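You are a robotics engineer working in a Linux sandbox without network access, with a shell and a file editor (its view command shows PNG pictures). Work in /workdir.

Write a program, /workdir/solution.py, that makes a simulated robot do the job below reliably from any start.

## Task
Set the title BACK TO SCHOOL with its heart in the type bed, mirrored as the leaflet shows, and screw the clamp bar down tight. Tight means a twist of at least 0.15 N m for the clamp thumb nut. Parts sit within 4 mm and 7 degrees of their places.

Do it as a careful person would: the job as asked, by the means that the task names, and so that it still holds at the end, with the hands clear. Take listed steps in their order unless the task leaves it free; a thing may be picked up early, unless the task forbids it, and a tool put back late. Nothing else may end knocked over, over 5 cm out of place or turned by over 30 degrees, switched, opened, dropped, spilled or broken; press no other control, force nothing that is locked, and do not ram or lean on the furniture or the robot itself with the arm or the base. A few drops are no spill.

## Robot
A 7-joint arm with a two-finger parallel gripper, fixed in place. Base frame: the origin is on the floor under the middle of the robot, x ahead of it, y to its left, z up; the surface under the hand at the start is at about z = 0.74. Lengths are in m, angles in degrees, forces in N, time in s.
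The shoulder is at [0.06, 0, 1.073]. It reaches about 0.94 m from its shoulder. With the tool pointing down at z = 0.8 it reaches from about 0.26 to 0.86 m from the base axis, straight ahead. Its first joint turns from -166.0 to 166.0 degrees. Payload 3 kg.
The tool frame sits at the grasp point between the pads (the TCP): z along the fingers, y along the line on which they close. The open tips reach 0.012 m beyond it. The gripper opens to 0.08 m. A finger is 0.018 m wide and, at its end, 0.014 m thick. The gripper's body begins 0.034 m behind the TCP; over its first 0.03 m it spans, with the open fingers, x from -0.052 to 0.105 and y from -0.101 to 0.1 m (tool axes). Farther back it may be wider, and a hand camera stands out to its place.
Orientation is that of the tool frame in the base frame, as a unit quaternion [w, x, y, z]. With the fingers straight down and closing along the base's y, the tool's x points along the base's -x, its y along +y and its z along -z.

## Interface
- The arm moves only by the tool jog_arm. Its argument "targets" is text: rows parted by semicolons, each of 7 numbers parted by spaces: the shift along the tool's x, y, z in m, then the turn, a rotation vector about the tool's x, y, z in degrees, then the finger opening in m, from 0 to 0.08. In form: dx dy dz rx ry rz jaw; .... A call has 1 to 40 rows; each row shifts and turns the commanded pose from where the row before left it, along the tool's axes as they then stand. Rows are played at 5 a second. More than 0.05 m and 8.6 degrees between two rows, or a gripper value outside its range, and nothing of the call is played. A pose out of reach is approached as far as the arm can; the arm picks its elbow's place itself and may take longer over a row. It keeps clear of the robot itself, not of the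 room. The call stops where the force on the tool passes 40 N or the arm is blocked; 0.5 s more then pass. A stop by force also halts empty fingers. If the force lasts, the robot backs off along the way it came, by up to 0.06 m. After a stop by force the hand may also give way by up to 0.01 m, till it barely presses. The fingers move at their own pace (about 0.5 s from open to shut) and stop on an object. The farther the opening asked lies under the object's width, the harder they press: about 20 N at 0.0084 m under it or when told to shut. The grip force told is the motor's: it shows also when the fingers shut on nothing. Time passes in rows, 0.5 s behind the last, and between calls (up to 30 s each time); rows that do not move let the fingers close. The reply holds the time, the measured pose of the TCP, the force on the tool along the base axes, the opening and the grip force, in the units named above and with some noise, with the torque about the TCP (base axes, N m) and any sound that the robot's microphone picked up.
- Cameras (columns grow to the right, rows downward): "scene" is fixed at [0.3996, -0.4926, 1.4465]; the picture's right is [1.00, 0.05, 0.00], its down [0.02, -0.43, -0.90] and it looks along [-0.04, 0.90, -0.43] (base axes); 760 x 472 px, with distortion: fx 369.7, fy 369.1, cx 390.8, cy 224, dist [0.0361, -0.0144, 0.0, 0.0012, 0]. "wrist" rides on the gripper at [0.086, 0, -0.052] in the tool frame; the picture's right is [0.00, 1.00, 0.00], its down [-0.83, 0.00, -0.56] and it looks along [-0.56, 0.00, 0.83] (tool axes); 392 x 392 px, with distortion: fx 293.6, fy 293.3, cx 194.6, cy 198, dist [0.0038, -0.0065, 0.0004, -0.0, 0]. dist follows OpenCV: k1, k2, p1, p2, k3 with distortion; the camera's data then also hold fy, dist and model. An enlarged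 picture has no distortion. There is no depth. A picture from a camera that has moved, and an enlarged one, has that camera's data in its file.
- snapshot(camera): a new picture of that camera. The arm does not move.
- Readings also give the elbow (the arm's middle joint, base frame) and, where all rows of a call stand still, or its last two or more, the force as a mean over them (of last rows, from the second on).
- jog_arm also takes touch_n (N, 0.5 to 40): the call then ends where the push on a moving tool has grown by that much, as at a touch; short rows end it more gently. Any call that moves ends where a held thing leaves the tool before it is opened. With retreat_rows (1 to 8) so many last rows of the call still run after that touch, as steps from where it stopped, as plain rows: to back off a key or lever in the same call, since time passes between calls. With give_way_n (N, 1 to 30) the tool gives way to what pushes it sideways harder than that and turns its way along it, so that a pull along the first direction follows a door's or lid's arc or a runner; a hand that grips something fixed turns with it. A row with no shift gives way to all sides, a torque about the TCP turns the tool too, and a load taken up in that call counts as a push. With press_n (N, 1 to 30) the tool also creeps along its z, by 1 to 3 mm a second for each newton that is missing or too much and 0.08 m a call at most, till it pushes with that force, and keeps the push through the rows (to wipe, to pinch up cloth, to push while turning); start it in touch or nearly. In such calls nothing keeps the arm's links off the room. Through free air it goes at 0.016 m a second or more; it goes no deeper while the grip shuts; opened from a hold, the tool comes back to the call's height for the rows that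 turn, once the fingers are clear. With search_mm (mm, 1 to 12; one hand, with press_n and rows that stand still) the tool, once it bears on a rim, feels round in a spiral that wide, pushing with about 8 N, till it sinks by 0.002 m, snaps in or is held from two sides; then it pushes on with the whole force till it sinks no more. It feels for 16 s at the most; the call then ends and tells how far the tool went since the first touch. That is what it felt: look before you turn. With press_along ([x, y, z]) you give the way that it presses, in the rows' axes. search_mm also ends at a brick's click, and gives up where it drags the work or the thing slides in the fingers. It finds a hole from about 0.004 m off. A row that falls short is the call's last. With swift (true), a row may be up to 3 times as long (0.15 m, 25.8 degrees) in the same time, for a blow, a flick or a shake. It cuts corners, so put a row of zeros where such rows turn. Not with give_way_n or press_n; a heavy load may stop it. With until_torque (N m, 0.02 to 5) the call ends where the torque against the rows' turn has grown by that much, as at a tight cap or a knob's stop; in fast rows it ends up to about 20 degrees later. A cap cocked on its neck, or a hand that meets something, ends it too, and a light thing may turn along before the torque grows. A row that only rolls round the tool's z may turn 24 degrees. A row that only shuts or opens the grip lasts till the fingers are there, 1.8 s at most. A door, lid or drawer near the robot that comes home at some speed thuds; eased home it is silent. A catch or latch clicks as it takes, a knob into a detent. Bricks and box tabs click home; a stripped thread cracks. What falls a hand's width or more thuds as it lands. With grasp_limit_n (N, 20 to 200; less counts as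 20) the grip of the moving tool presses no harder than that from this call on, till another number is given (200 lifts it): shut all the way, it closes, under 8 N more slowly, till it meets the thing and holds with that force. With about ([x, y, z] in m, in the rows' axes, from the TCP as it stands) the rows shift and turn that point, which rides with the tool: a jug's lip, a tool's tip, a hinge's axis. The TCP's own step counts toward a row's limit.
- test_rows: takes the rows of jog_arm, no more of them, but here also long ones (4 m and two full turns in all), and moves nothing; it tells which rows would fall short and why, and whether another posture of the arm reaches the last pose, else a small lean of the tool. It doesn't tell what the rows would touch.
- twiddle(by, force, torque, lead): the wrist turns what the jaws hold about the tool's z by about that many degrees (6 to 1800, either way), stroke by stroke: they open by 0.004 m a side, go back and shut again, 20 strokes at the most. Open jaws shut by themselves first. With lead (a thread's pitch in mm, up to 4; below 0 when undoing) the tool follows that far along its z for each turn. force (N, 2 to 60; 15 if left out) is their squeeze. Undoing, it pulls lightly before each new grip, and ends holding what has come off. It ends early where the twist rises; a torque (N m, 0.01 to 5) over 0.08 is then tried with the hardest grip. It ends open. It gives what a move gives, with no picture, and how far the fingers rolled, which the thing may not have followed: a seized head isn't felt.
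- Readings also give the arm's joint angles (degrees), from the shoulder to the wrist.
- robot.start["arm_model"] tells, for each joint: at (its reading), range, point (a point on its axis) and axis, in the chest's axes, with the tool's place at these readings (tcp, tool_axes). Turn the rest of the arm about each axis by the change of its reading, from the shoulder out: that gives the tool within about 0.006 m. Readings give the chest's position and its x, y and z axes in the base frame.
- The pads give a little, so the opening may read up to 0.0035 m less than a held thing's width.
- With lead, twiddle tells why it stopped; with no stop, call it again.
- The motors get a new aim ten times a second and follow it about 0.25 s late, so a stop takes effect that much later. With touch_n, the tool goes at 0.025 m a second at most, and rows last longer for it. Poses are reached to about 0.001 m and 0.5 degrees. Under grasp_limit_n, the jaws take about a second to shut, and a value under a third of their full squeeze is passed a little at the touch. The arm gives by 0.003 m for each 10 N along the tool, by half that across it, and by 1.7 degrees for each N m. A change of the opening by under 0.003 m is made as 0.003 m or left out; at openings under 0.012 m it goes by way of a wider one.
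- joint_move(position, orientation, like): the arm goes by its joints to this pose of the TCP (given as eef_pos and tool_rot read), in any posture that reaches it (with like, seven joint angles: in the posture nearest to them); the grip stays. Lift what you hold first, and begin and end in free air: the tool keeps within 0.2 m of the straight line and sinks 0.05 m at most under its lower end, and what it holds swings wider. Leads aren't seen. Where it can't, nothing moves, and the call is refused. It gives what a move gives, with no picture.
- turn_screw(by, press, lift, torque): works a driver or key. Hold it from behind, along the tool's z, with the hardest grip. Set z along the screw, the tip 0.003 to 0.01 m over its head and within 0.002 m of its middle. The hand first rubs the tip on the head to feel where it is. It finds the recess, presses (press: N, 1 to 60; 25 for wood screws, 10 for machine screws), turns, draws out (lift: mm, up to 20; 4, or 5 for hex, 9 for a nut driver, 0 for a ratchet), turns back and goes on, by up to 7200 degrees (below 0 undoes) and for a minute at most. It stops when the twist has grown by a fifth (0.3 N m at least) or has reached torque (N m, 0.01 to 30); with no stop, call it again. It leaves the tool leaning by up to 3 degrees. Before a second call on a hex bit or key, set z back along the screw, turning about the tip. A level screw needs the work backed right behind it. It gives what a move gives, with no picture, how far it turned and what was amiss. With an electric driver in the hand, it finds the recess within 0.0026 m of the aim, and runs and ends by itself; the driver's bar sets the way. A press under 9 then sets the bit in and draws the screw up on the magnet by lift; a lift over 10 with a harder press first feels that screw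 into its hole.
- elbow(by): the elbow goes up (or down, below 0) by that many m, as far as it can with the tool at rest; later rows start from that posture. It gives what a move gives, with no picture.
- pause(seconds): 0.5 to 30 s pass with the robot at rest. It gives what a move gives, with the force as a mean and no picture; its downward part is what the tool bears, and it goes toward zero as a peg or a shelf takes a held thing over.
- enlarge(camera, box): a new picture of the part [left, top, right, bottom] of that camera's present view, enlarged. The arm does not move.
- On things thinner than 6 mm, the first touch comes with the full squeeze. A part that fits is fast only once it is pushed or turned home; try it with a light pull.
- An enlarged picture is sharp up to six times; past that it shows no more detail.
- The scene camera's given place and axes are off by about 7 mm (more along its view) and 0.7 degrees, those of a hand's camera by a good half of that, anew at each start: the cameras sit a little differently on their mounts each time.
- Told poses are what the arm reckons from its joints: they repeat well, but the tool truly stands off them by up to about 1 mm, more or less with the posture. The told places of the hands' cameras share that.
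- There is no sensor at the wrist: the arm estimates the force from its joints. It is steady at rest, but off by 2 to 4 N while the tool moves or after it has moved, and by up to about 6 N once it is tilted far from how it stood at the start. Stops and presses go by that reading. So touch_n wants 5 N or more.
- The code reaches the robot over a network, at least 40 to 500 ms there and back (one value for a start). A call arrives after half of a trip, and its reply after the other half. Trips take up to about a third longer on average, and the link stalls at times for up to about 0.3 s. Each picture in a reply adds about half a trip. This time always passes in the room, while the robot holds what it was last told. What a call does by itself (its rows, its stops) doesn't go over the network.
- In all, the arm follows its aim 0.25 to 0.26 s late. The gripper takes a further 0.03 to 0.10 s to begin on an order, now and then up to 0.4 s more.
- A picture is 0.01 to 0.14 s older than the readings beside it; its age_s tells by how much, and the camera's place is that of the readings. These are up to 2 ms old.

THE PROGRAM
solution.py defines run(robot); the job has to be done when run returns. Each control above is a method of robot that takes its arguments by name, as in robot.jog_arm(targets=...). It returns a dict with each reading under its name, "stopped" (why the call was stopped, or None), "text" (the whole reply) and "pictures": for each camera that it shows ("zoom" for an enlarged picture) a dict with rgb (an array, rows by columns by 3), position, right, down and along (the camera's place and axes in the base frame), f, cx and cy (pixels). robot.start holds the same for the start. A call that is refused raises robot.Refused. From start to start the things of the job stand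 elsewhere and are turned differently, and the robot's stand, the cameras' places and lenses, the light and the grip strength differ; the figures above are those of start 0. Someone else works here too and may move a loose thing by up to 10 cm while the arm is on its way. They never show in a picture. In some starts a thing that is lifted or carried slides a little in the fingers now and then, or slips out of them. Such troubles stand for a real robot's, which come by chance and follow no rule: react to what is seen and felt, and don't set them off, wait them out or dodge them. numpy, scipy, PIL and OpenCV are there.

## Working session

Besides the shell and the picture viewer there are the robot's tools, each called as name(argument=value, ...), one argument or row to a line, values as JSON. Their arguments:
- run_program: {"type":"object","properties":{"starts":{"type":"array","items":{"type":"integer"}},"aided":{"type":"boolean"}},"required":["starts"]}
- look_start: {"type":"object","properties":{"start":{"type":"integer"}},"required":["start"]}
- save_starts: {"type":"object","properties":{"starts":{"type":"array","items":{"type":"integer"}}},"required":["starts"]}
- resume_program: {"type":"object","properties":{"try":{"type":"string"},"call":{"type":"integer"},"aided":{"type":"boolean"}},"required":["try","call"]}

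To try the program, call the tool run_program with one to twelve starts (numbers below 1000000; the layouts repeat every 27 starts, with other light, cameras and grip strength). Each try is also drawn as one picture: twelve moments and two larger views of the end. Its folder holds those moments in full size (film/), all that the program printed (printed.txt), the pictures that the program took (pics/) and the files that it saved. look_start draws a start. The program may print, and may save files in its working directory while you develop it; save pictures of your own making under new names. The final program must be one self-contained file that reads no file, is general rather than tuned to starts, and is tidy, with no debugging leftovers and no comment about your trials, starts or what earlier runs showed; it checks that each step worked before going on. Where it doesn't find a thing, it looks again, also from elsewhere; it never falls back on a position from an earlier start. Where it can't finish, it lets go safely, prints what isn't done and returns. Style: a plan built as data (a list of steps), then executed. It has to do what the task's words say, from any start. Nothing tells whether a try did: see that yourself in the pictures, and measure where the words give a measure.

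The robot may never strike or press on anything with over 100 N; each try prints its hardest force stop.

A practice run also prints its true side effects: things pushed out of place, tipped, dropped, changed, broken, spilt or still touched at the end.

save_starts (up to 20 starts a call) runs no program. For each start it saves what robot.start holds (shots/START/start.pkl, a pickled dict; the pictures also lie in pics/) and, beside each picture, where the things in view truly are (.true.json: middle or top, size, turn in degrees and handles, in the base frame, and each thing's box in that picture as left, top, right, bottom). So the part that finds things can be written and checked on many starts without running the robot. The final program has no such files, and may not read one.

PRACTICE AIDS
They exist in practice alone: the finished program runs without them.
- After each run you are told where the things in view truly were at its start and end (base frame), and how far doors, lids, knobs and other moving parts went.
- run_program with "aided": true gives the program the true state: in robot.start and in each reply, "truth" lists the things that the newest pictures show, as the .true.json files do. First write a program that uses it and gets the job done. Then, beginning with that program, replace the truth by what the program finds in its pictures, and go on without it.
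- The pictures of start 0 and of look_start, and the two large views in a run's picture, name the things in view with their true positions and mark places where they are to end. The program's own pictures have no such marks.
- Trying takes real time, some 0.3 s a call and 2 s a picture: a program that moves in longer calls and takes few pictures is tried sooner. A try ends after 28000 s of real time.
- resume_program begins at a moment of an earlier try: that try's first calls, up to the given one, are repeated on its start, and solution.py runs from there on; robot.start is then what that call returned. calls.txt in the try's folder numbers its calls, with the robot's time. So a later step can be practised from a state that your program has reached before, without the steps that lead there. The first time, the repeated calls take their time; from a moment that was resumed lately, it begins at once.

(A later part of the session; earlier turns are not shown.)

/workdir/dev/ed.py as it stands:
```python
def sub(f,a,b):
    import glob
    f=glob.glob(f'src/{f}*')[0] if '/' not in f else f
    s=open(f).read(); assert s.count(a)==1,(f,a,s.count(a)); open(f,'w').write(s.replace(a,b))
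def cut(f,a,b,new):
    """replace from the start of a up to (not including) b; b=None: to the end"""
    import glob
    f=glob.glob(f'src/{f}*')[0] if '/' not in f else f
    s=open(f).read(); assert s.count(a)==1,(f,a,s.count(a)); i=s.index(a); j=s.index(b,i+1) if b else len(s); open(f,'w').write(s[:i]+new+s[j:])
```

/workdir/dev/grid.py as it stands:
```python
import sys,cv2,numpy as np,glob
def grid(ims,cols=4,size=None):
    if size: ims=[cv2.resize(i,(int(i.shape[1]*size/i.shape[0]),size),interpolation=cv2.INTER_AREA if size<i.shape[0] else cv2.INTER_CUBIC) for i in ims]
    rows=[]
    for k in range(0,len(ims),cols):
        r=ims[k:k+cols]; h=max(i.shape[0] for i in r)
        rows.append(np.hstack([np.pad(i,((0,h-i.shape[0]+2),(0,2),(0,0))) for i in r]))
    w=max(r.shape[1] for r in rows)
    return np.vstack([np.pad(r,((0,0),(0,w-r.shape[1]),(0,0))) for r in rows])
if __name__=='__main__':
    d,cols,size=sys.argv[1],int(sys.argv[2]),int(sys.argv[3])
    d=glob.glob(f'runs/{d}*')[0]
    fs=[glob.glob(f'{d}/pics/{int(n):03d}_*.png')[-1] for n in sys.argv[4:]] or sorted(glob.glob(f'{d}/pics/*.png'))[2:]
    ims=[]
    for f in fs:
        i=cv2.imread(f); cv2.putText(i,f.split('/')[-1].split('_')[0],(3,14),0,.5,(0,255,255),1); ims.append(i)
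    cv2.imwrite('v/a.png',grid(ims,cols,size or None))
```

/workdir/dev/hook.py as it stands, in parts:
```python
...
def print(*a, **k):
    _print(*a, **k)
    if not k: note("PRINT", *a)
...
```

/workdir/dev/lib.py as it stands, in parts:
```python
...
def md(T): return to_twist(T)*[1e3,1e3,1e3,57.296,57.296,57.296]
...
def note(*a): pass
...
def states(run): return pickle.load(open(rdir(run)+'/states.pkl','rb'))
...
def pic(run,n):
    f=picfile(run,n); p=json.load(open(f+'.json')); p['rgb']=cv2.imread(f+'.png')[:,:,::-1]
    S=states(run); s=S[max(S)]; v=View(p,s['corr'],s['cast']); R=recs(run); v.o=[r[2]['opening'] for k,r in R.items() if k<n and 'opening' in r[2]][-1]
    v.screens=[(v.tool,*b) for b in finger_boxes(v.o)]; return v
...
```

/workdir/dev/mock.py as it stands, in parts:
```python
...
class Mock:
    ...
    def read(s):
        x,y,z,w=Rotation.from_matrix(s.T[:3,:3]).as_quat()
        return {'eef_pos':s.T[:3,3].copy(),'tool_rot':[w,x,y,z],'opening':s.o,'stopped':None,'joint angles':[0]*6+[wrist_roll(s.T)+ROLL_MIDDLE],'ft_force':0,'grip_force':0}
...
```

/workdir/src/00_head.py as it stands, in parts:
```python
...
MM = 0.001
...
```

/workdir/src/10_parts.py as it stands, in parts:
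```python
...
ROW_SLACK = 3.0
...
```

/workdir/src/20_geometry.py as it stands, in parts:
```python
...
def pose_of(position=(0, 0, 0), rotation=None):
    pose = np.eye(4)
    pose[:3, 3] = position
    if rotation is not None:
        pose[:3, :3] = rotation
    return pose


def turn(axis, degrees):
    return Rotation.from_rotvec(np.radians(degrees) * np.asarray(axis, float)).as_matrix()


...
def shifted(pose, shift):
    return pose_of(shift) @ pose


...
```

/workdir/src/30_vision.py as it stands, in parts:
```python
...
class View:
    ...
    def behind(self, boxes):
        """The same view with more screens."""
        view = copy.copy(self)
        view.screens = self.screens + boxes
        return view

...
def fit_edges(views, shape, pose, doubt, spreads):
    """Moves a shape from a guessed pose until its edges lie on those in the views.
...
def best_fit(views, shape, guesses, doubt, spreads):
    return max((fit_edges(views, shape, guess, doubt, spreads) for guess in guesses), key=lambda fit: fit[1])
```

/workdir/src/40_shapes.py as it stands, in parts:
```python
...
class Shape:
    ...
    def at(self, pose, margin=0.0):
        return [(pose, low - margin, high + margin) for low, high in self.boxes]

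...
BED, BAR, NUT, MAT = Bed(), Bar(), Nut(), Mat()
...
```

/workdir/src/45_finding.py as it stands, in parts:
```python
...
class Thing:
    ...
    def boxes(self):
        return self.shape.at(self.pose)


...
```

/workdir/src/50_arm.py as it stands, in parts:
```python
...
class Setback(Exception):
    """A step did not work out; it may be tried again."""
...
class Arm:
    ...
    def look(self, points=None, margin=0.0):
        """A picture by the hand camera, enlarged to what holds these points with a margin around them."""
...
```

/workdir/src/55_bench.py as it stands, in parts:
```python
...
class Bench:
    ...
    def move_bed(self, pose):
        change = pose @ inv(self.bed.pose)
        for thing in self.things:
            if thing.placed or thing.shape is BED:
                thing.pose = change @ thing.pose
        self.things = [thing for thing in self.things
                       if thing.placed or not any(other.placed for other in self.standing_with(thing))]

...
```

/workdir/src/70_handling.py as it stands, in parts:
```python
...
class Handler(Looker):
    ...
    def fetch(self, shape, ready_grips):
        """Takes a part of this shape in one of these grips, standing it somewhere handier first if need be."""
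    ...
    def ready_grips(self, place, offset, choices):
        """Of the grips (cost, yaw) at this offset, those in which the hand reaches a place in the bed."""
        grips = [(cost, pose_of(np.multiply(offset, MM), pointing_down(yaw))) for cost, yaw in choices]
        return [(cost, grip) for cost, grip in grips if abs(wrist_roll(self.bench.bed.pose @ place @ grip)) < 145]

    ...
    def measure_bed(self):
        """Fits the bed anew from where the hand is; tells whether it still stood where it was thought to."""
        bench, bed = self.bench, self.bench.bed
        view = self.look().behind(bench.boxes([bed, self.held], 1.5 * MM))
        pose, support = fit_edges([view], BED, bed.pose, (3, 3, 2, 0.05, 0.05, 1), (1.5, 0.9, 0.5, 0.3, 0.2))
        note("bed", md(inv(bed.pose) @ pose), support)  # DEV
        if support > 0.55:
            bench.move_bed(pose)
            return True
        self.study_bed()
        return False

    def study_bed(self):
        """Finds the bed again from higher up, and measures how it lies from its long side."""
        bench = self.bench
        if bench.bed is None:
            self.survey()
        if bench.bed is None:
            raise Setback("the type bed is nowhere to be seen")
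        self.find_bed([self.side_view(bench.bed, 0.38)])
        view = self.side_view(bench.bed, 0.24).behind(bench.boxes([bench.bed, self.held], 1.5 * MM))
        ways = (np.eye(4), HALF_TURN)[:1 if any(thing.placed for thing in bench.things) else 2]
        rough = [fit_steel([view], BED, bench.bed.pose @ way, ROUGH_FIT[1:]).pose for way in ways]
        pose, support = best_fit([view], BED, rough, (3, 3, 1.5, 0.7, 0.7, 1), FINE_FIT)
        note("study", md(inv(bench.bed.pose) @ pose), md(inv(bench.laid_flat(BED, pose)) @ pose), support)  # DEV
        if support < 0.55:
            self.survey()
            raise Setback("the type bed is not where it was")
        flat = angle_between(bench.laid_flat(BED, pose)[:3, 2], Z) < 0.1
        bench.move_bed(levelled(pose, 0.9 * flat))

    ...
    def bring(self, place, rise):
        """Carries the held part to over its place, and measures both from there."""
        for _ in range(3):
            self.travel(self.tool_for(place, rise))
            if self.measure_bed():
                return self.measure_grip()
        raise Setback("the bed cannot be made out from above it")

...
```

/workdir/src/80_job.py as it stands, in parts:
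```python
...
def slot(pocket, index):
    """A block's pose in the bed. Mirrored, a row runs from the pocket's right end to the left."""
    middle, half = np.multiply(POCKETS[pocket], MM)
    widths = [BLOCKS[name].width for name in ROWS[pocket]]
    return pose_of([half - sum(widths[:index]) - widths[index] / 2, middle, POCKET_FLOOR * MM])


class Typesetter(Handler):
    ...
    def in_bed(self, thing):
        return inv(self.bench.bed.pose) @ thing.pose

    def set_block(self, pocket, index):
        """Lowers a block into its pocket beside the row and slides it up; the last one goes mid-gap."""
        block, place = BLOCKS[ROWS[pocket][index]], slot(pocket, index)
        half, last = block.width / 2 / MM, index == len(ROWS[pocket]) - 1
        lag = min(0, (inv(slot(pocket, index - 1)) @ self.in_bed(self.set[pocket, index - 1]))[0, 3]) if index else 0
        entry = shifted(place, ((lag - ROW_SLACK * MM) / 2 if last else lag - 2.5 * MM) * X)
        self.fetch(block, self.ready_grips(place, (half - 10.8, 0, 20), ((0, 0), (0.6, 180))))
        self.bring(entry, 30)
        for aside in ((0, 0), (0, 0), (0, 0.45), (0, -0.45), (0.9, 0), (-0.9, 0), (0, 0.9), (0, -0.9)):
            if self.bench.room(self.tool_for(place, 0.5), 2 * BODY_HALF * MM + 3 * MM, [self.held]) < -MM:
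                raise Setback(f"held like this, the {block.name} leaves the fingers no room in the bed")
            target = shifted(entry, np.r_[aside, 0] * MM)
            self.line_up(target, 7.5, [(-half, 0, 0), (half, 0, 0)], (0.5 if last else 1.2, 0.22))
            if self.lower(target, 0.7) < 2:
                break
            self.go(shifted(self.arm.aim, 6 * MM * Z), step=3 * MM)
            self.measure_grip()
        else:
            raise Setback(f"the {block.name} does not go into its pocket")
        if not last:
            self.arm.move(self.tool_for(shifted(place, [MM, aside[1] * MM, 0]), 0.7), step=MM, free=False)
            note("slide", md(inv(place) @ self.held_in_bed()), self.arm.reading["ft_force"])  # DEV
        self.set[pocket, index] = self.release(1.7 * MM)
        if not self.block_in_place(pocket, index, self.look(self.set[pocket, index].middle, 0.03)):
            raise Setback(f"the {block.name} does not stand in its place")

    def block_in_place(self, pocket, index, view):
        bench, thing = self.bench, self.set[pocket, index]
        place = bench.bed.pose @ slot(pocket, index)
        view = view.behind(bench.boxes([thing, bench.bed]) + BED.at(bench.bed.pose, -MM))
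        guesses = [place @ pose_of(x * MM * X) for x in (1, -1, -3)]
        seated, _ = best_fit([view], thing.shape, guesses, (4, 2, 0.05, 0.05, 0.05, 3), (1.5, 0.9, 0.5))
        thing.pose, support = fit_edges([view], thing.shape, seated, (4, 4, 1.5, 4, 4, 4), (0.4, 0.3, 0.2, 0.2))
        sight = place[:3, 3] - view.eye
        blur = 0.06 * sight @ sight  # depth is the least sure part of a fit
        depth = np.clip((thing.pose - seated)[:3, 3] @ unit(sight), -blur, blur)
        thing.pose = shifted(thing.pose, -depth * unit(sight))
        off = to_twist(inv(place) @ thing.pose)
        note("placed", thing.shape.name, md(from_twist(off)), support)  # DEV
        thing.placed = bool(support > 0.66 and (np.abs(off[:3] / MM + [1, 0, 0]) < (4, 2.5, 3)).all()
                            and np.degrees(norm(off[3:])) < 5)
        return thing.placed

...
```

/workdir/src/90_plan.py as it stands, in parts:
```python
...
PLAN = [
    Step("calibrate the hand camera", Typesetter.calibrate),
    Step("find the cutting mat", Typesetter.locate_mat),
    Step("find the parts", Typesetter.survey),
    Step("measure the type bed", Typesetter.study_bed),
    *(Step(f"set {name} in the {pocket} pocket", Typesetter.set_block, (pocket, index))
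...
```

```bash
cd /workdir && cat > /tmp/e6.py <<'E'
exec(open('dev/ed.py').read())
cut('80','        lag = min(0, (inv(slot(pocket, index - 1))','        for aside in ((0, 0), (0, 0)','''        self.fetch(block, self.ready_grips(place, (half - 10.8, 0, 20), ((0, 0), (0.6, 180))))
        self.bring(shifted(place, -2 * MM * X), 30)
        lag = self.row_lag(pocket, index - 1) if index else 0
        entry = shifted(place, ((lag - ROW_SLACK * MM) / 2 if last else lag - 2.5 * MM) * X)
''')
cut('80','    def block_in_place(self','        thing.pose, support = fit_edges([view], thing.shape, seated','''    def row_lag(self, pocket, index):
        """How far a block stands short of its slot. Seen from close by, it tells where the bed lies lengthwise."""
        bed, thing = self.bench.bed, self.set[pocket, index]
        if self.arm.pose[:3, 0] @ bed.pose[:3, 0] > 0:
            seated, support = self.fit_seated(pocket, index, self.singled_out(thing, self.look(thing.middle, 0.025)))
            lag = (inv(bed.pose @ slot(pocket, index)) @ seated)[0, 3]
            note("row", lag * 1000, support)  # DEV
            if support > 0.7:
                self.bench.move_bed(bed.pose @ pose_of(np.clip(lag, -2.5 * MM, 2.5 * MM) * X))
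                thing.pose = seated
        return min(0, (inv(slot(pocket, index)) @ self.in_bed(thing))[0, 3])

    def singled_out(self, thing, view):
        """The view with all else that stands around a part in the bed screened off."""
        bench = self.bench
        return view.behind(bench.boxes([thing, bench.bed, self.held]) + BED.at(bench.bed.pose, -MM))

    def fit_seated(self, pocket, index, view):
        guesses = [self.bench.bed.pose @ slot(pocket, index) @ pose_of(x * MM * X) for x in (1, -1, -3)]
        return best_fit([view], self.set[pocket, index].shape, guesses, (4, 2, 0.05, 0.05, 0.05, 3), (1.5, 0.9, 0.5))

    def block_in_place(self, pocket, index, view):
        thing, place = self.set[pocket, index], self.bench.bed.pose @ slot(pocket, index)
        view = self.singled_out(thing, view)
        seated, _ = self.fit_seated(pocket, index, view)
''')
sub('70','''        if support > 0.55:
            bench.move_bed(pose)
            return True''','''        if support > 0.5:
            bench.move_bed(pose)
            return True''')
sub('70','''        if support < 0.55:
            raise Setback(f"the {shape.name} has shifted''','''        if support < 0.53:
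            raise Setback(f"the {shape.name} has shifted''')
E
python3 /tmp/e6.py; sed -n 28,62p src/80_job.py; cat > dev/t37.py <<'E'
"""support of the hover bed fit when the bed is in truth elsewhere"""
from lib import *
import re
rng=np.random.default_rng(0); out=[]
for d in sorted(glob.glob('runs/026*')):
    run=d[5:]; S=states(run); step=0
    for l in open(d+'/notes.txt'):
        w=l.split()
        if w[1]=='=====': step=int(w[2])
        if not 4<=step<=16 or step%3: continue
        if w[1]=='bed': last=int(w[0][1:])
        if w[1]=='placed':
            b=bench(S[step+1]); p,i=PLAN[step].arguments; v=pic(run,last); me=b.things[S[step+1]['set'][p,i]]
            v=v.behind(me.shape.at(b.bed.pose@shifted(slot(p,i),[-2.5*MM,0,30*MM]),2*MM))
            for k in range(4):
                off=pose_of(turn(Z,rng.uniform(0,360))@X*rng.choice([.006,.012,.03,.06]),turn(Z,rng.normal(0,1)))
                c=copy.copy(b); c.things=[copy.copy(t) for t in b.things if t is not me]; c.move_bed(b.bed.pose@off)
                pose,sup=fit_edges([v.behind(c.boxes([c.bed],1.5*MM))],BED,c.bed.pose,(3,3,2,.05,.05,1),(1.5,.9,.5,.3,.2))
                e=md(inv(b.bed.pose)@pose)
                if norm(e[:2])>3: out.append((sup,step,*e[[0,1,2,5]]))
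out.sort(reverse=True); print(len(out)); print(np.array(out[:25]))
E
python3 dev/t37.py
```

```text
        """Lowers a block into its pocket beside the row and slides it up; the last one goes mid-gap."""
        block, place = BLOCKS[ROWS[pocket][index]], slot(pocket, index)
        half, last = block.width / 2 / MM, index == len(ROWS[pocket]) - 1
        self.fetch(block, self.ready_grips(place, (half - 10.8, 0, 20), ((0, 0), (0.6, 180))))
        self.bring(shifted(place, -2 * MM * X), 30)
        lag = self.row_lag(pocket, index - 1) if index else 0
        entry = shifted(place, ((lag - ROW_SLACK * MM) / 2 if last else lag - 2.5 * MM) * X)
        for aside in ((0, 0), (0, 0), (0, 0.45), (0, -0.45), (0.9, 0), (-0.9, 0), (0, 0.9), (0, -0.9)):
            if self.bench.room(self.tool_for(place, 0.5), 2 * BODY_HALF * MM + 3 * MM, [self.held]) < -MM:
                raise Setback(f"held like this, the {block.name} leaves the fingers no room in the bed")
            target = shifted(entry, np.r_[aside, 0] * MM)
            self.line_up(target, 7.5, [(-half, 0, 0), (half, 0, 0)], (0.5 if last else 1.2, 0.22))
            if self.lower(target, 0.7) < 2:
                break
            self.go(shifted(self.arm.aim, 6 * MM * Z), step=3 * MM)
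            self.measure_grip()
        else:
            raise Setback(f"the {block.name} does not go into its pocket")
        if not last:
            self.arm.move(self.tool_for(shifted(place, [MM, aside[1] * MM, 0]), 0.7), step=MM, free=False)
            note("slide", md(inv(place) @ self.held_in_bed()), self.arm.reading["ft_force"])  # DEV
        self.set[pocket, index] = self.release(1.7 * MM)
        if not self.block_in_place(pocket, index, self.look(self.set[pocket, index].middle, 0.03)):
            raise Setback(f"the {block.name} does not stand in its place")

    def row_lag(self, pocket, index):
        """How far a block stands short of its slot. Seen from close by, it tells where the bed lies lengthwise."""
        bed, thing = self.bench.bed, self.set[pocket, index]
        if self.arm.pose[:3, 0] @ bed.pose[:3, 0] > 0:
            seated, support = self.fit_seated(pocket, index, self.singled_out(thing, self.look(thing.middle, 0.025)))
            lag = (inv(bed.pose @ slot(pocket, index)) @ seated)[0, 3]
            note("row", lag * 1000, support)  # DEV
            if support > 0.7:
                self.bench.move_bed(bed.pose @ pose_of(np.clip(lag, -2.5 * MM, 2.5 * MM) * X))
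                thing.pose = seated
179
[[  0.83   9.     5.25   0.02   0.03  -0.  ]
 [  0.83   9.     4.99   0.01   0.02   0.02]
 [  0.83  12.    -6.     0.     0.03  -0.12]
 [  0.82   9.     5.36   0.11   0.17   0.04]
 [  0.79   9.     4.85   0.06   0.05   0.02]
 [  0.78  12.     3.85   0.02   0.65  -0.03]
 [  0.78   9.     8.     0.04   0.06   0.01]
 [  0.77   6.   -28.21  -0.02  -0.05  -0.  ]
 [  0.77  15.    -4.8   -0.     0.05   0.  ]
 [  0.76   6.    -7.17   0.09   0.23  -0.02]
 [  0.76   9.     8.85   0.01   0.03  -0.02]
 [  0.75  12.    -3.85   0.04   1.     0.13]
 [  0.74  12.    -5.57  -0.05  -0.35   0.03]
 [  0.74   6.    -5.33  -0.03  -0.03  -0.1 ]
 [  0.73  15.    -5.03  -0.06  -0.29  -0.05]
 [  0.73   6.    -6.62  -0.03  -0.06   0.  ]
 [  0.73   6.    -6.66  -0.     0.06   0.  ]
 [  0.72   6.    60.76   0.02   0.21  -0.21]
 [  0.72  12.     3.92   0.08   0.66  -0.09]
 [  0.72  15.   -13.7    0.01   0.04  -0.01]
 [  0.72  12.     6.72   0.02   0.27   0.03]
 [  0.71  12.     5.37   0.17   0.7    0.07]
 [  0.7   15.    -6.54  10.21   1.1    1.66]
 [  0.69   9.    -5.87   0.01   0.01   0.02]
 [  0.69   6.     9.01   0.06  -0.01  -0.  ]]
```

```bash
cd /workdir && ls && wc -l src/* && cat src/70_handling*
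```

```text
build.py
dev
mont.py
pics
runs
shots
solution.py
src
start0
tab.py
tab2.py
v
    39 src/00_head.py
    69 src/10_parts.py
   131 src/20_geometry.py
   175 src/30_vision.py
   210 src/40_shapes.py
   203 src/45_finding.py
   176 src/50_arm.py
   226 src/55_bench.py
   272 src/60_looking.py
   229 src/70_handling.py
   234 src/80_job.py
    63 src/90_plan.py
  2027 total
# --------------------------------------------------------------------------------------
# Picking things up and bringing them to the bed
# --------------------------------------------------------------------------------------


def backed_off(tool, distance):
    return tool @ pose_of(-distance * Z)


class Handler(Looker):
    """Takes hold of parts in a way that lets them go to their place."""

    def plan_grasp(self, thing, ready_grips):
        for grasp in itertools.islice(self.bench.grasps(thing, ready_grips, self.arm.pose), 12):
            route = self.way_to(backed_off(grasp.tool, 0.06), grasp.tool)
            if route:
                note("grasp", grasp.ready, md(inv(grasp.part) @ grasp.tool)[:3], grasp.tool[2, :3], grasp.opening, stretch(grasp.tool))  # DEV
                return grasp, route
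        return None, None

    def fetch(self, shape, ready_grips):
        """Takes a part of this shape in one of these grips, standing it somewhere handier first if need be."""
        for _ in range(8):
            if self.held:
                self.set_down([grip for _, grip in ready_grips])
            thing = self.find(shape)
            side_views = [self.side_view(thing, 0.27)] if shape is BAR else []
            grasp, route = self.plan_grasp(thing, ready_grips * thing.legible)
            if grasp:
                self.go(*route, jaw=JAW_LOOKING)
            else:
                self.face(thing.middle, 0.24, bearing(thing.middle), 25)
            if not self.examine(thing, side_views):
                self.look_around()
            elif thing.shape is shape or not thing.legible:
                grasp, route = self.plan_grasp(thing, ready_grips * thing.legible)
                if not grasp:
                    self.rake(thing)
                    continue
                off = to_twist(inv(self.arm.pose) @ route[-1])
                if norm(off[:3]) > 0.02 or norm(off[3:]) > np.radians(12):
                    self.go(*route)
                self.pick(thing, grasp)
                if grasp.ready:
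                    return
        raise Setback(f"the {shape.name} could not be brought into the hand")

    def rake(self, thing):
        """Reaches over a thing that cannot be taken where it lies, and draws it toward the robot."""
        for tool, end in itertools.islice(self.bench.rakes(thing, JAW_RAKING), 6):
            route = self.way_to(backed_off(tool, 0.05), tool, end)
            if route:
                note("rake", md(tool)[:3], tool[2, :3], md(inv(tool) @ end), stretch(tool))  # DEV
                self.go(*route)
                self.reach_in(tool, JAW_RAKING)
                self.arm.move(end, step=4 * MM, touch_n=14)
                drawn = (self.arm.pose - tool)[:3, 3] * [1, 1, 0]
                thing.pose = shifted(thing.pose, unit(drawn) * max(0.0, norm(drawn) - 9 * MM))
                self.go(between(self.arm.aim, tool, 0.15))
                return self.open_and_leave(0)
        raise Setback(f"there is no room or reach to take the {thing.shape.name}")

    def reach_in(self, tool, opening, shortfall=2 * MM):
        """Slides the open fingers down around something, stopping at a touch."""
        self.go(backed_off(tool, 0.03), jaw=opening)
        self.arm.move(tool, step=4 * MM, touch_n=8)
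        if to_twist(inv(self.arm.pose) @ tool)[2] > shortfall:
            self.go(backed_off(tool, 0.06))
            raise Setback("the fingers met something on their way in")

    def open_and_leave(self, gap):
        """Opens the fingers by so much on each side and draws them back."""
        self.arm.set_jaw(self.arm.opening + 2 * gap)
        self.go(backed_off(self.arm.aim, 0.02), step=5 * MM, rest=0)
        self.go(backed_off(self.arm.aim, 0.035))

    def pick(self, thing, grasp):
        thing.snags += (grasp.tool[:3, :3],)
        self.reach_in(grasp.tool, grasp.opening, shortfall=(2 if grasp.ready else 4) * MM)
        self.arm.set_jaw(0)
        note("shut", self.arm.opening, grasp.pinch.width, self.arm.reading["grip_force"], md(inv(grasp.tool) @ self.arm.pose))  # DEV
        excess = (self.arm.opening - grasp.pinch.width) / MM
        if excess < (-4.5 if thing.legible else -10) or (grasp.ready and excess > 2):
            self.arm.set_jaw(grasp.opening)
            self.go(backed_off(grasp.tool, 0.06))
            raise Setback(f"the fingers did not shut on the {thing.shape.name}")
        thing.snags = ()
        part = inv(self.arm.pose) @ grasp.part
        centre, axis = apply(part, grasp.pinch.centre), part[:3, :3] @ grasp.pinch.axis
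        if self.arm.opening < grasp.pinch.width + 0.5 * MM:
            part = pose_of(centre * [1, 0, 1], swing(axis, np.sign(axis[1]) * Y)) @ shifted(part, -centre)
        self.held, self.grip = thing, inv(part)
        self.go(shifted(backed_off(self.arm.aim, 0.01), 0.025 * Z), step=0.01)

    def release(self, gap):
        thing, self.held = self.held, None
        thing.pose = self.arm.pose @ inv(self.grip)
        self.open_and_leave(gap)
        return thing

    def set_down(self, next_grips=()):
        """Stands the held thing on a free spot, turned so that it can be taken in one of these grips."""
        places = self.bench.resting_places(self.held, self.grip, self.arm.opening + 0.012, self.arm.pose, next_grips)
        for tool in itertools.islice(places, 12):
            route = self.way_to(shifted(tool, 0.015 * Z), tool)
            if route:
                note("set down", md(tool)[:3], tool[2, :3])  # DEV
                self.go(*route)
                self.arm.move(shifted(tool, -4 * MM * Z), step=1.5 * MM, touch_n=6)
                note("down", md(inv(tool) @ self.arm.pose), self.arm.reading["stopped"], self.arm.reading["ft_force"])  # DEV
                thing = self.release(6 * MM)
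                if thing.pose[2, 2] > 0.7:
                    upright = swing(thing.pose[:3, 2], Z) @ thing.pose[:3, :3]
                    thing.pose = thing.shape.resting(upright, self.bench.floor(thing.middle))
                return
        raise Setback(f"there is no free spot for the {self.held.shape.name}")

    def recover(self):
        """Empties the hand after a setback and lifts it clear."""
        if self.bench is None:
            return
        if self.arm.pose[2, 3] < TABLE + 0.075:
            self.arm.move(backed_off(self.arm.aim, 0.035), step=6 * MM)
        if self.held and self.arm.opening < 6 * MM:
            self.bench.forget(self.held)
            self.held = None
            self.arm.set_jaw(JAW_LOOKING)
            self.look_around()
        elif self.held:
            self.set_down()

    def stand_clear(self):
        """Leaves the hand empty, open and well above the work."""
        if self.held:
            self.arm.move(shifted(self.arm.aim, (TABLE - self.arm.aim[2, 3]) * Z), step=3 * MM, touch_n=7)
            self.release(4 * MM)
        self.go(shifted(self.arm.aim, max(0.0, TABLE + 0.18 - self.arm.aim[2, 3]) * Z))
        self.arm.set_jaw(JAW_OPEN)

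    def ready_grips(self, place, offset, choices):
        """Of the grips (cost, yaw) at this offset, those in which the hand reaches a place in the bed."""
        grips = [(cost, pose_of(np.multiply(offset, MM), pointing_down(yaw))) for cost, yaw in choices]
        return [(cost, grip) for cost, grip in grips if abs(wrist_roll(self.bench.bed.pose @ place @ grip)) < 145]

    def handiest(self, place, grip):
        """A place in the bed or its half turn, whichever leaves the wrist more room."""
        return min(place, place @ HALF_TURN, key=lambda pose: abs(wrist_roll(self.bench.bed.pose @ pose @ grip)))

    def measure_bed(self):
        """Fits the bed anew from where the hand is; tells whether it still stood where it was thought to."""
        bench, bed = self.bench, self.bench.bed
        view = self.look().behind(bench.boxes([bed, self.held], 1.5 * MM))
        pose, support = fit_edges([view], BED, bed.pose, (3, 3, 2, 0.05, 0.05, 1), (1.5, 0.9, 0.5, 0.3, 0.2))
        note("bed", md(inv(bed.pose) @ pose), support)  # DEV
        if support > 0.5:
            bench.move_bed(pose)
            return True
        self.study_bed()
        return False

    def study_bed(self):
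        """Finds the bed again from higher up, and measures how it lies from its long side."""
        bench = self.bench
        if bench.bed is None:
            self.survey()
        if bench.bed is None:
            raise Setback("the type bed is nowhere to be seen")
        self.find_bed([self.side_view(bench.bed, 0.38)])
        view = self.side_view(bench.bed, 0.24).behind(bench.boxes([bench.bed, self.held], 1.5 * MM))
        ways = (np.eye(4), HALF_TURN)[:1 if any(thing.placed for thing in bench.things) else 2]
        rough = [fit_steel([view], BED, bench.bed.pose @ way, ROUGH_FIT[1:]).pose for way in ways]
        pose, support = best_fit([view], BED, rough, (3, 3, 1.5, 0.7, 0.7, 1), FINE_FIT)
        note("study", md(inv(bench.bed.pose) @ pose), md(inv(bench.laid_flat(BED, pose)) @ pose), support)  # DEV
        if support < 0.55:
            self.survey()
            raise Setback("the type bed is not where it was")
        flat = angle_between(bench.laid_flat(BED, pose)[:3, 2], Z) < 0.1
        bench.move_bed(levelled(pose, 0.9 * flat))

    def measure_grip(self):
        """Sees how the held part really sits between the fingers."""
        shape = self.held.shape
        part = self.arm.pose @ inv(self.grip)
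        view = self.arm.look(None if shape is BAR else apply(part, shape.middle), 0.026)
        guesses = [view.tool @ pose_of([x * MM, 0, z * MM], turn(Y, pitch)) @ inv(self.grip)
                   for x, z, pitch in ((0, 0, 0), (0, 4, 0), (3, 0, 0), (-3, 0, 0), (0, 0, 8), (0, 0, -8))]
        pose, support = best_fit([view], shape, guesses, (4, 1, 4, 1, 6, 1), (1.5, 0.9, 0.5, 0.3, 0.2, 0.12))
        slip = to_twist(self.grip @ inv(view.tool) @ pose)
        if shape is BAR and abs(slip[2]) < 6 * MM and abs(slip[4]) < np.radians(3):  # less is not told by its width
            pose, _ = fit_edges([view], BAR, guesses[0], (4, 1, 0.01, 0.01, 0.001, 1), (1.5, 0.9, 0.5, 0.3))
        note("in hand", md(self.grip @ inv(view.tool) @ pose), support, self.arm.opening)  # DEV
        if support < 0.53:
            raise Setback(f"the {shape.name} has shifted in the fingers")
        self.grip = inv(pose) @ view.tool

    def tool_for(self, place, rise=0.0):
        """The tool pose that puts the held part so many mm over a place in the bed."""
        return self.bench.bed.pose @ shifted(place, rise * MM * Z) @ self.grip

    def held_in_bed(self, tool=None):
        return inv(self.bench.bed.pose) @ (self.arm.pose if tool is None else tool) @ inv(self.grip)

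    def bring(self, place, rise):
        """Carries the held part to over its place, and measures both from there."""
        for _ in range(3):
            self.travel(self.tool_for(place, rise))
            if self.measure_bed():
                return self.measure_grip()
        raise Setback("the bed cannot be made out from above it")

    def line_up(self, place, rise, points, tolerance):
        """Stops so many mm over a place, these points of the part (mm) being within a tolerance (x, y) of theirs."""
        def miss(tool):
            off = apply(inv(place) @ self.held_in_bed(tool), np.multiply(points, MM)) / MM - points
            return np.abs(off[:, :2] / tolerance).max()

        self.go(self.tool_for(place, rise), step=5 * MM, touch_n=8)
        if not self.arm.settle(self.tool_for(place, rise), miss):
            raise Setback("the arm does not come to rest in line")

    def lower(self, place, rise):
        """Lowers the held part to so many mm over its place, or to a touch; returns how high it then is."""
        self.arm.move(self.tool_for(place, rise), step=1.2 * MM, touch_n=6, free=False)
        note("lower", rise, md(inv(place) @ self.held_in_bed()), self.arm.reading["ft_force"])  # DEV
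        if self.arm.opening < 6 * MM:
            raise Setback(f"the {self.held.shape.name} has slipped out")
        return (inv(place) @ self.held_in_bed())[2, 3] / MM
```

```bash
cd /workdir && cat src/80_job* src/90_plan*
```

```text
# --------------------------------------------------------------------------------------
# The steps of the job
# --------------------------------------------------------------------------------------

ROWS = {"long": ("B", "A", "C", "K", "heart", "T", "O"), "short": ("S", "C", "H", "O", "O", "L")}
STUDS = {"right": 1, "left": -1}
TIGHT = 0.16  # N m
BAR_GRIP = pose_of(np.multiply((22, 0, BAR_TOP - 7 + FINGERTIP), MM), pointing_down(180))
NUT_GRIP = pose_of((2.5 + FINGERTIP) * MM * Z, pointing_down(0))


def slot(pocket, index):
    """A block's pose in the bed. Mirrored, a row runs from the pocket's right end to the left."""
    middle, half = np.multiply(POCKETS[pocket], MM)
    widths = [BLOCKS[name].width for name in ROWS[pocket]]
    return pose_of([half - sum(widths[:index]) - widths[index] / 2, middle, POCKET_FLOOR * MM])


class Typesetter(Handler):
    def __init__(self, robot):
        super().__init__(robot)
        self.set = {}  # the parts that have been put in the bed, by their places

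    def in_bed(self, thing):
        return inv(self.bench.bed.pose) @ thing.pose

    def set_block(self, pocket, index):
        """Lowers a block into its pocket beside the row and slides it up; the last one goes mid-gap."""
        block, place = BLOCKS[ROWS[pocket][index]], slot(pocket, index)
        half, last = block.width / 2 / MM, index == len(ROWS[pocket]) - 1
        self.fetch(block, self.ready_grips(place, (half - 10.8, 0, 20), ((0, 0), (0.6, 180))))
        self.bring(shifted(place, -2 * MM * X), 30)
        lag = self.row_lag(pocket, index - 1) if index else 0
        entry = shifted(place, ((lag - ROW_SLACK * MM) / 2 if last else lag - 2.5 * MM) * X)
        for aside in ((0, 0), (0, 0), (0, 0.45), (0, -0.45), (0.9, 0), (-0.9, 0), (0, 0.9), (0, -0.9)):
            if self.bench.room(self.tool_for(place, 0.5), 2 * BODY_HALF * MM + 3 * MM, [self.held]) < -MM:
                raise Setback(f"held like this, the {block.name} leaves the fingers no room in the bed")
            target = shifted(entry, np.r_[aside, 0] * MM)
            self.line_up(target, 7.5, [(-half, 0, 0), (half, 0, 0)], (0.5 if last else 1.2, 0.22))
            if self.lower(target, 0.7) < 2:
                break
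            self.go(shifted(self.arm.aim, 6 * MM * Z), step=3 * MM)
            self.measure_grip()
        else:
            raise Setback(f"the {block.name} does not go into its pocket")
        if not last:
            self.arm.move(self.tool_for(shifted(place, [MM, aside[1] * MM, 0]), 0.7), step=MM, free=False)
            note("slide", md(inv(place) @ self.held_in_bed()), self.arm.reading["ft_force"])  # DEV
        self.set[pocket, index] = self.release(1.7 * MM)
        if not self.block_in_place(pocket, index, self.look(self.set[pocket, index].middle, 0.03)):
            raise Setback(f"the {block.name} does not stand in its place")

    def row_lag(self, pocket, index):
        """How far a block stands short of its slot. Seen from close by, it tells where the bed lies lengthwise."""
        bed, thing = self.bench.bed, self.set[pocket, index]
        if self.arm.pose[:3, 0] @ bed.pose[:3, 0] > 0:
            seated, support = self.fit_seated(pocket, index, self.singled_out(thing, self.look(thing.middle, 0.025)))
            lag = (inv(bed.pose @ slot(pocket, index)) @ seated)[0, 3]
            note("row", lag * 1000, support)  # DEV
            if support > 0.7:
                self.bench.move_bed(bed.pose @ pose_of(np.clip(lag, -2.5 * MM, 2.5 * MM) * X))
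                thing.pose = seated
        return min(0, (inv(slot(pocket, index)) @ self.in_bed(thing))[0, 3])

    def singled_out(self, thing, view):
        """The view with all else that stands around a part in the bed screened off."""
        bench = self.bench
        return view.behind(bench.boxes([thing, bench.bed, self.held]) + BED.at(bench.bed.pose, -MM))

    def fit_seated(self, pocket, index, view):
        guesses = [self.bench.bed.pose @ slot(pocket, index) @ pose_of(x * MM * X) for x in (1, -1, -3)]
        return best_fit([view], self.set[pocket, index].shape, guesses, (4, 2, 0.05, 0.05, 0.05, 3), (1.5, 0.9, 0.5))

    def block_in_place(self, pocket, index, view):
        thing, place = self.set[pocket, index], self.bench.bed.pose @ slot(pocket, index)
        view = self.singled_out(thing, view)
        seated, _ = self.fit_seated(pocket, index, view)
        thing.pose, support = fit_edges([view], thing.shape, seated, (4, 4, 1.5, 4, 4, 4), (0.4, 0.3, 0.2, 0.2))
        sight = place[:3, 3] - view.eye
        blur = 0.06 * sight @ sight  # depth is the least sure part of a fit
        depth = np.clip((thing.pose - seated)[:3, 3] @ unit(sight), -blur, blur)
        thing.pose = shifted(thing.pose, -depth * unit(sight))
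        off = to_twist(inv(place) @ thing.pose)
        note("placed", thing.shape.name, md(from_twist(off)), support)  # DEV
        thing.placed = bool(support > 0.66 and (np.abs(off[:3] / MM + [1, 0, 0]) < (4, 2.5, 3)).all()
                            and np.degrees(norm(off[3:])) < 5)
        return thing.placed

    def read_rows(self):
        """Looks at the whole title from above; returns the slots whose block is not in its place."""
        self.study_bed()
        wrong = []
        for pocket, names in ROWS.items():
            for group in (range(3), range(3, len(names))):
                view = self.look([self.set[pocket, index].middle for index in group], 0.022)
                wrong += [(pocket, index) for index in group if not self.block_in_place(pocket, index, view)]
        return wrong

    def proofread(self):
        for pocket, index in self.read_rows():
            self.set_block(pocket, index)

    def lay_bar(self):
        """Brings the bar down between the rows on to the tips of the studs, and lets it slide home."""
        self.fetch(BAR, [(0, BAR_GRIP)])
        place = self.handiest(pose_of(BED_TOP * MM * Z), self.grip)
        self.bring(place @ pose_of([8 * MM, 24 * MM, 0]), 30)
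        self.go(self.tool_for(place, 30))
        self.line_up(place, 21, [(-STUD_X, 0, 0), (STUD_X, 0, 0)], (0.35, 0.35))
        fingertips = apply(place @ self.grip, Fingers(self.arm.opening).corners)[:, 2].min() / MM
        self.lower(place, max(8, POCKET_FLOOR + GLYPH_TOP + 2 - fingertips))
        bar = self.set["bar"] = self.release(3 * MM)
        bar.pose, bar.placed = self.bench.bed.pose @ place, True

    def seat_bar(self):
        """Sees that the bar has gone down both studs; eases it down or lays it anew if it has not."""
        for visit in range(6):
            self.study_bed()
            high = self.high_bar_ends()
            if self.set["bar"].placed:
                return
            if high and visit % 3 < 2:
                self.ease_bar_end(high[visit % len(high)])
            else:
                self.lay_bar()
        raise Setback("the bar does not sit on its studs")

    def high_bar_ends(self):
        """Looks at the bar from the bed's long side; returns the ends that have not gone down their studs."""
        bench, bar = self.bench, self.set["bar"]
        seats = np.array([(-STUD_X, 0, BED_TOP), (STUD_X, 0, BED_TOP)]) * MM
        views = [self.look(apply(bench.bed.pose, seat * [0.9, 1, 1.5]), 0.036).behind(bench.boxes([bench.bed, bar]))
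                 for seat in seats]
        ends = [seats + np.outer(rises, MM * Z) for rises in itertools.product((0, 6, 13), repeat=2)]
        guesses = [bench.bed.pose @ pose_of((a + b) / 2, swing(X, b - a)) for a, b in ends]
        bar.pose, support = best_fit(views, BAR, guesses, (2, 0.7, 2, 0.3, 1, 0.3), (1.5, 0.9, 0.5, 0.3))
        offsets = (apply(self.in_bed(bar), seats * X) - seats) / MM
        note("bar", offsets.ravel(), support)  # DEV
        bar.placed = bool(support > 0.55 and np.abs(offsets).max() < 3.5)
        return [side for side, offset in zip((-1, 1), offsets) if support > 0.55 and offset[2] >= 3.5]

    def ease_bar_end(self, side):
        """Rests the shut fingers on an end of the bar that hangs on its stud, and jiggles it down."""
        spot = apply(self.set["bar"].pose, np.multiply((side * 81, 0, BAR_TOP + FINGERTIP), MM))
        tool = min((pose_of(spot, self.bench.bed.pose[:3, :3] @ pointing_down(yaw)) for yaw in (0, 180)),
                   key=lambda pose: abs(wrist_roll(pose)))
        self.travel(backed_off(tool, 0.03))
        self.arm.set_jaw(0)
        self.arm.move(backed_off(tool, -5 * MM), step=2 * MM, touch_n=5, free=False)
        ring = [self.arm.aim @ pose_of(turn(Z, 45 * k) @ X * 0.12 * k * MM) for k in range(1, 20)]
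        self.arm.move(*ring, self.arm.aim, press_n=5)
        note("ease", md(inv(tool) @ self.arm.pose), self.arm.reading["ft_force"])  # DEV
        self.open_and_leave(0)

    def nut_seat(self, side):
        return self.handiest(pose_of(np.multiply((side * STUD_X, 0, BED_TOP + TAB_TOP), MM)), NUT_GRIP)

    def start_nut(self, side):
        """Sets a nut on a stud and starts it on the thread."""
        seat, bed = self.nut_seat(side), self.bench.bed
        self.fetch(NUT, [(0, NUT_GRIP)])
        self.bring(seat, 35)
        stud = self.look(apply(bed.pose @ seat, 7 * MM * Z), 0.012).behind(self.set["bar"].boxes)
        pose, _ = fit_edges([stud], BED, bed.pose, (2, 2, 0.01, 0.001, 0.001, 0.001), (1, 0.6, 0.3, 0.2))
        note("stud", md(inv(bed.pose) @ pose))  # DEV
        self.bench.move_bed(pose)
        for aside in sorted(itertools.product((0, 1.1, -1.1, 2.2, -2.2), (0, 1.2, -1.2)), key=norm):
            target = shifted(seat, np.r_[aside, 0] * MM)
            self.line_up(target, 13, [(0, 0, 0)], (0.4, 0.4))
            if self.lower(target, THREAD_LENGTH - 1) < THREAD_LENGTH + 2:
                break
        else:
            raise Setback("the nut does not go on its stud")
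        self.catch_thread()
        self.set["nut", side] = self.release(3 * MM)
        if self.nut_height(side) is None:
            raise Setback("the nut has not stayed on its stud")

    def catch_thread(self):
        """Turns the nut in the fingers back to find the thread, then on under a light push."""
        self.go(self.arm.aim @ pose_of(rotation=turn(Z, -STROKE / 2)), free=False)
        self.arm.move(self.arm.aim @ pose_of(rotation=turn(Z, STROKE)), press_n=5)

    def nut_height(self, side):
        """How many mm a nut stands over the bar, or None if it is not on its stud."""
        nut, seat = self.set["nut", side], self.bench.bed.pose @ self.nut_seat(side)
        view = self.look(apply(seat, NUT.middle), 0.025)
        seen = max((fit_nut(view, seat @ pose_of(rise * MM * Z)) for rise in (0, 3, 6)), key=lambda fit: fit.match)
        off = (inv(seat) @ seen.pose)[:3, 3] / MM
        note("nut", md(inv(seat) @ seen.pose), seen.match)  # DEV
        nut.pose = seen.pose
        nut.placed = bool(seen.match > FAIR_MATCH and norm(off[:2]) < 4
                          and angle_between(seen.pose[:3, 2], seat[:3, 2]) < 7)
        return off[2] if nut.placed else None

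    def tighten_nut(self, side):
        """Runs a nut down in strokes that clear the bar, until it has held the twist twice."""
        if not self.set["nut", side].placed:
            self.start_nut(side)
        bed, grip, opening = self.bench.bed, self.nut_seat(side) @ NUT_GRIP, (2 * NUT_RADIUS + 6) * MM
        self.travel(backed_off(bed.pose @ grip, 0.055))
        height, holds = np.inf, 0
        for visit in range(12):
            before, height = height, self.nut_height(side) if self.measure_bed() else None
            if height is None:
                raise Setback("the nut is not under the hand")
            middle = bed.pose @ grip
            middle[:2, 3] = self.set["nut", side].pose[:2, 3]
            if not visit:
                self.reach_in(middle, opening + 4 * MM)
            stuck = height > before - 0.35
            if stuck and height > THREAD_LENGTH / 2:
                self.go(middle, free=False)
                self.arm.set_jaw(0)
                self.catch_thread()
                self.arm.set_jaw(opening)
            elif stuck or height < 0.8:
                holds = holds + 1 if self.arm.twist(TIGHT) else 0
            count = 3 if holds else int(np.clip(height / THREAD_PITCH * 360 / STROKE + 2, 4, 12))
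            if self.arm.strokes(middle, count, opening):
                self.open_and_leave(3 * MM)
                raise Setback("the fingers met something while turning the nut")
            self.go(middle @ pose_of(rotation=turn(Z, -15)), free=False)
            if holds == 2:
                return self.open_and_leave(2 * MM)
        self.open_and_leave(2 * MM)
        raise Setback("the nut does not come tight")

    def inspect(self):
        wrong = [ROWS[pocket][index] for pocket, index in self.read_rows()]
        heights = {name: self.nut_height(side) for name, side in STUDS.items()}
        wrong += [f"{name} nut" for name, height in heights.items() if height is None or height > 4]
        if wrong:
            raise Setback("out of place: " + ", ".join(wrong))


# --------------------------------------------------------------------------------------
# The plan, and carrying it out
# --------------------------------------------------------------------------------------


@dataclass
class Step:
    title: str
    action: object
    arguments: tuple = ()


PLAN = [
    Step("calibrate the hand camera", Typesetter.calibrate),
    Step("find the cutting mat", Typesetter.locate_mat),
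    Step("find the parts", Typesetter.survey),
    Step("measure the type bed", Typesetter.study_bed),
    *(Step(f"set {name} in the {pocket} pocket", Typesetter.set_block, (pocket, index))
      for pocket, names in ROWS.items() for index, name in enumerate(names)),
    Step("proofread the title", Typesetter.proofread),
    Step("lay the clamp bar on", Typesetter.lay_bar),
    Step("seat the clamp bar", Typesetter.seat_bar),
    *(Step(f"{verb} the {name} nut", action, (side,)) for name, side in STUDS.items()
      for verb, action in (("start", Typesetter.start_nut), ("tighten", Typesetter.tighten_nut))),
    Step("inspect the work", Typesetter.inspect),
]
RECOVER = Step("empty the hand", Typesetter.recover)
STAND_CLEAR = Step("take the hand away", Typesetter.stand_clear)
TRIES = 6


def attempt(job, step):
    try:
        step.action(job, *step.arguments)
        return True
    except (Setback, job.robot.Refused, ValueError, IndexError, cv2.error) as trouble:
        if not isinstance(trouble, Setback): note("TRACE", __import__("traceback").format_exc())  # DEV
        print(f"{step.title}: {trouble}")
        return False


def achieve(job, step):
    for _ in range(TRIES):
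        if attempt(job, step):
            return True
        attempt(job, RECOVER)
    return False


def run(robot):
    robot = dev_robot(robot)  # DEV
    job = Typesetter(robot)
    for number, step in enumerate(PLAN):
        if dev_step(job, number, step): continue  # DEV
        if not achieve(job, step):
            print("Not done:", "; ".join(left.title for left in PLAN[number:]))
            break
    else:
        print("The title is set and clamped.")
    dev_step(job, len(PLAN), None)  # DEV
    attempt(job, STAND_CLEAR)
```

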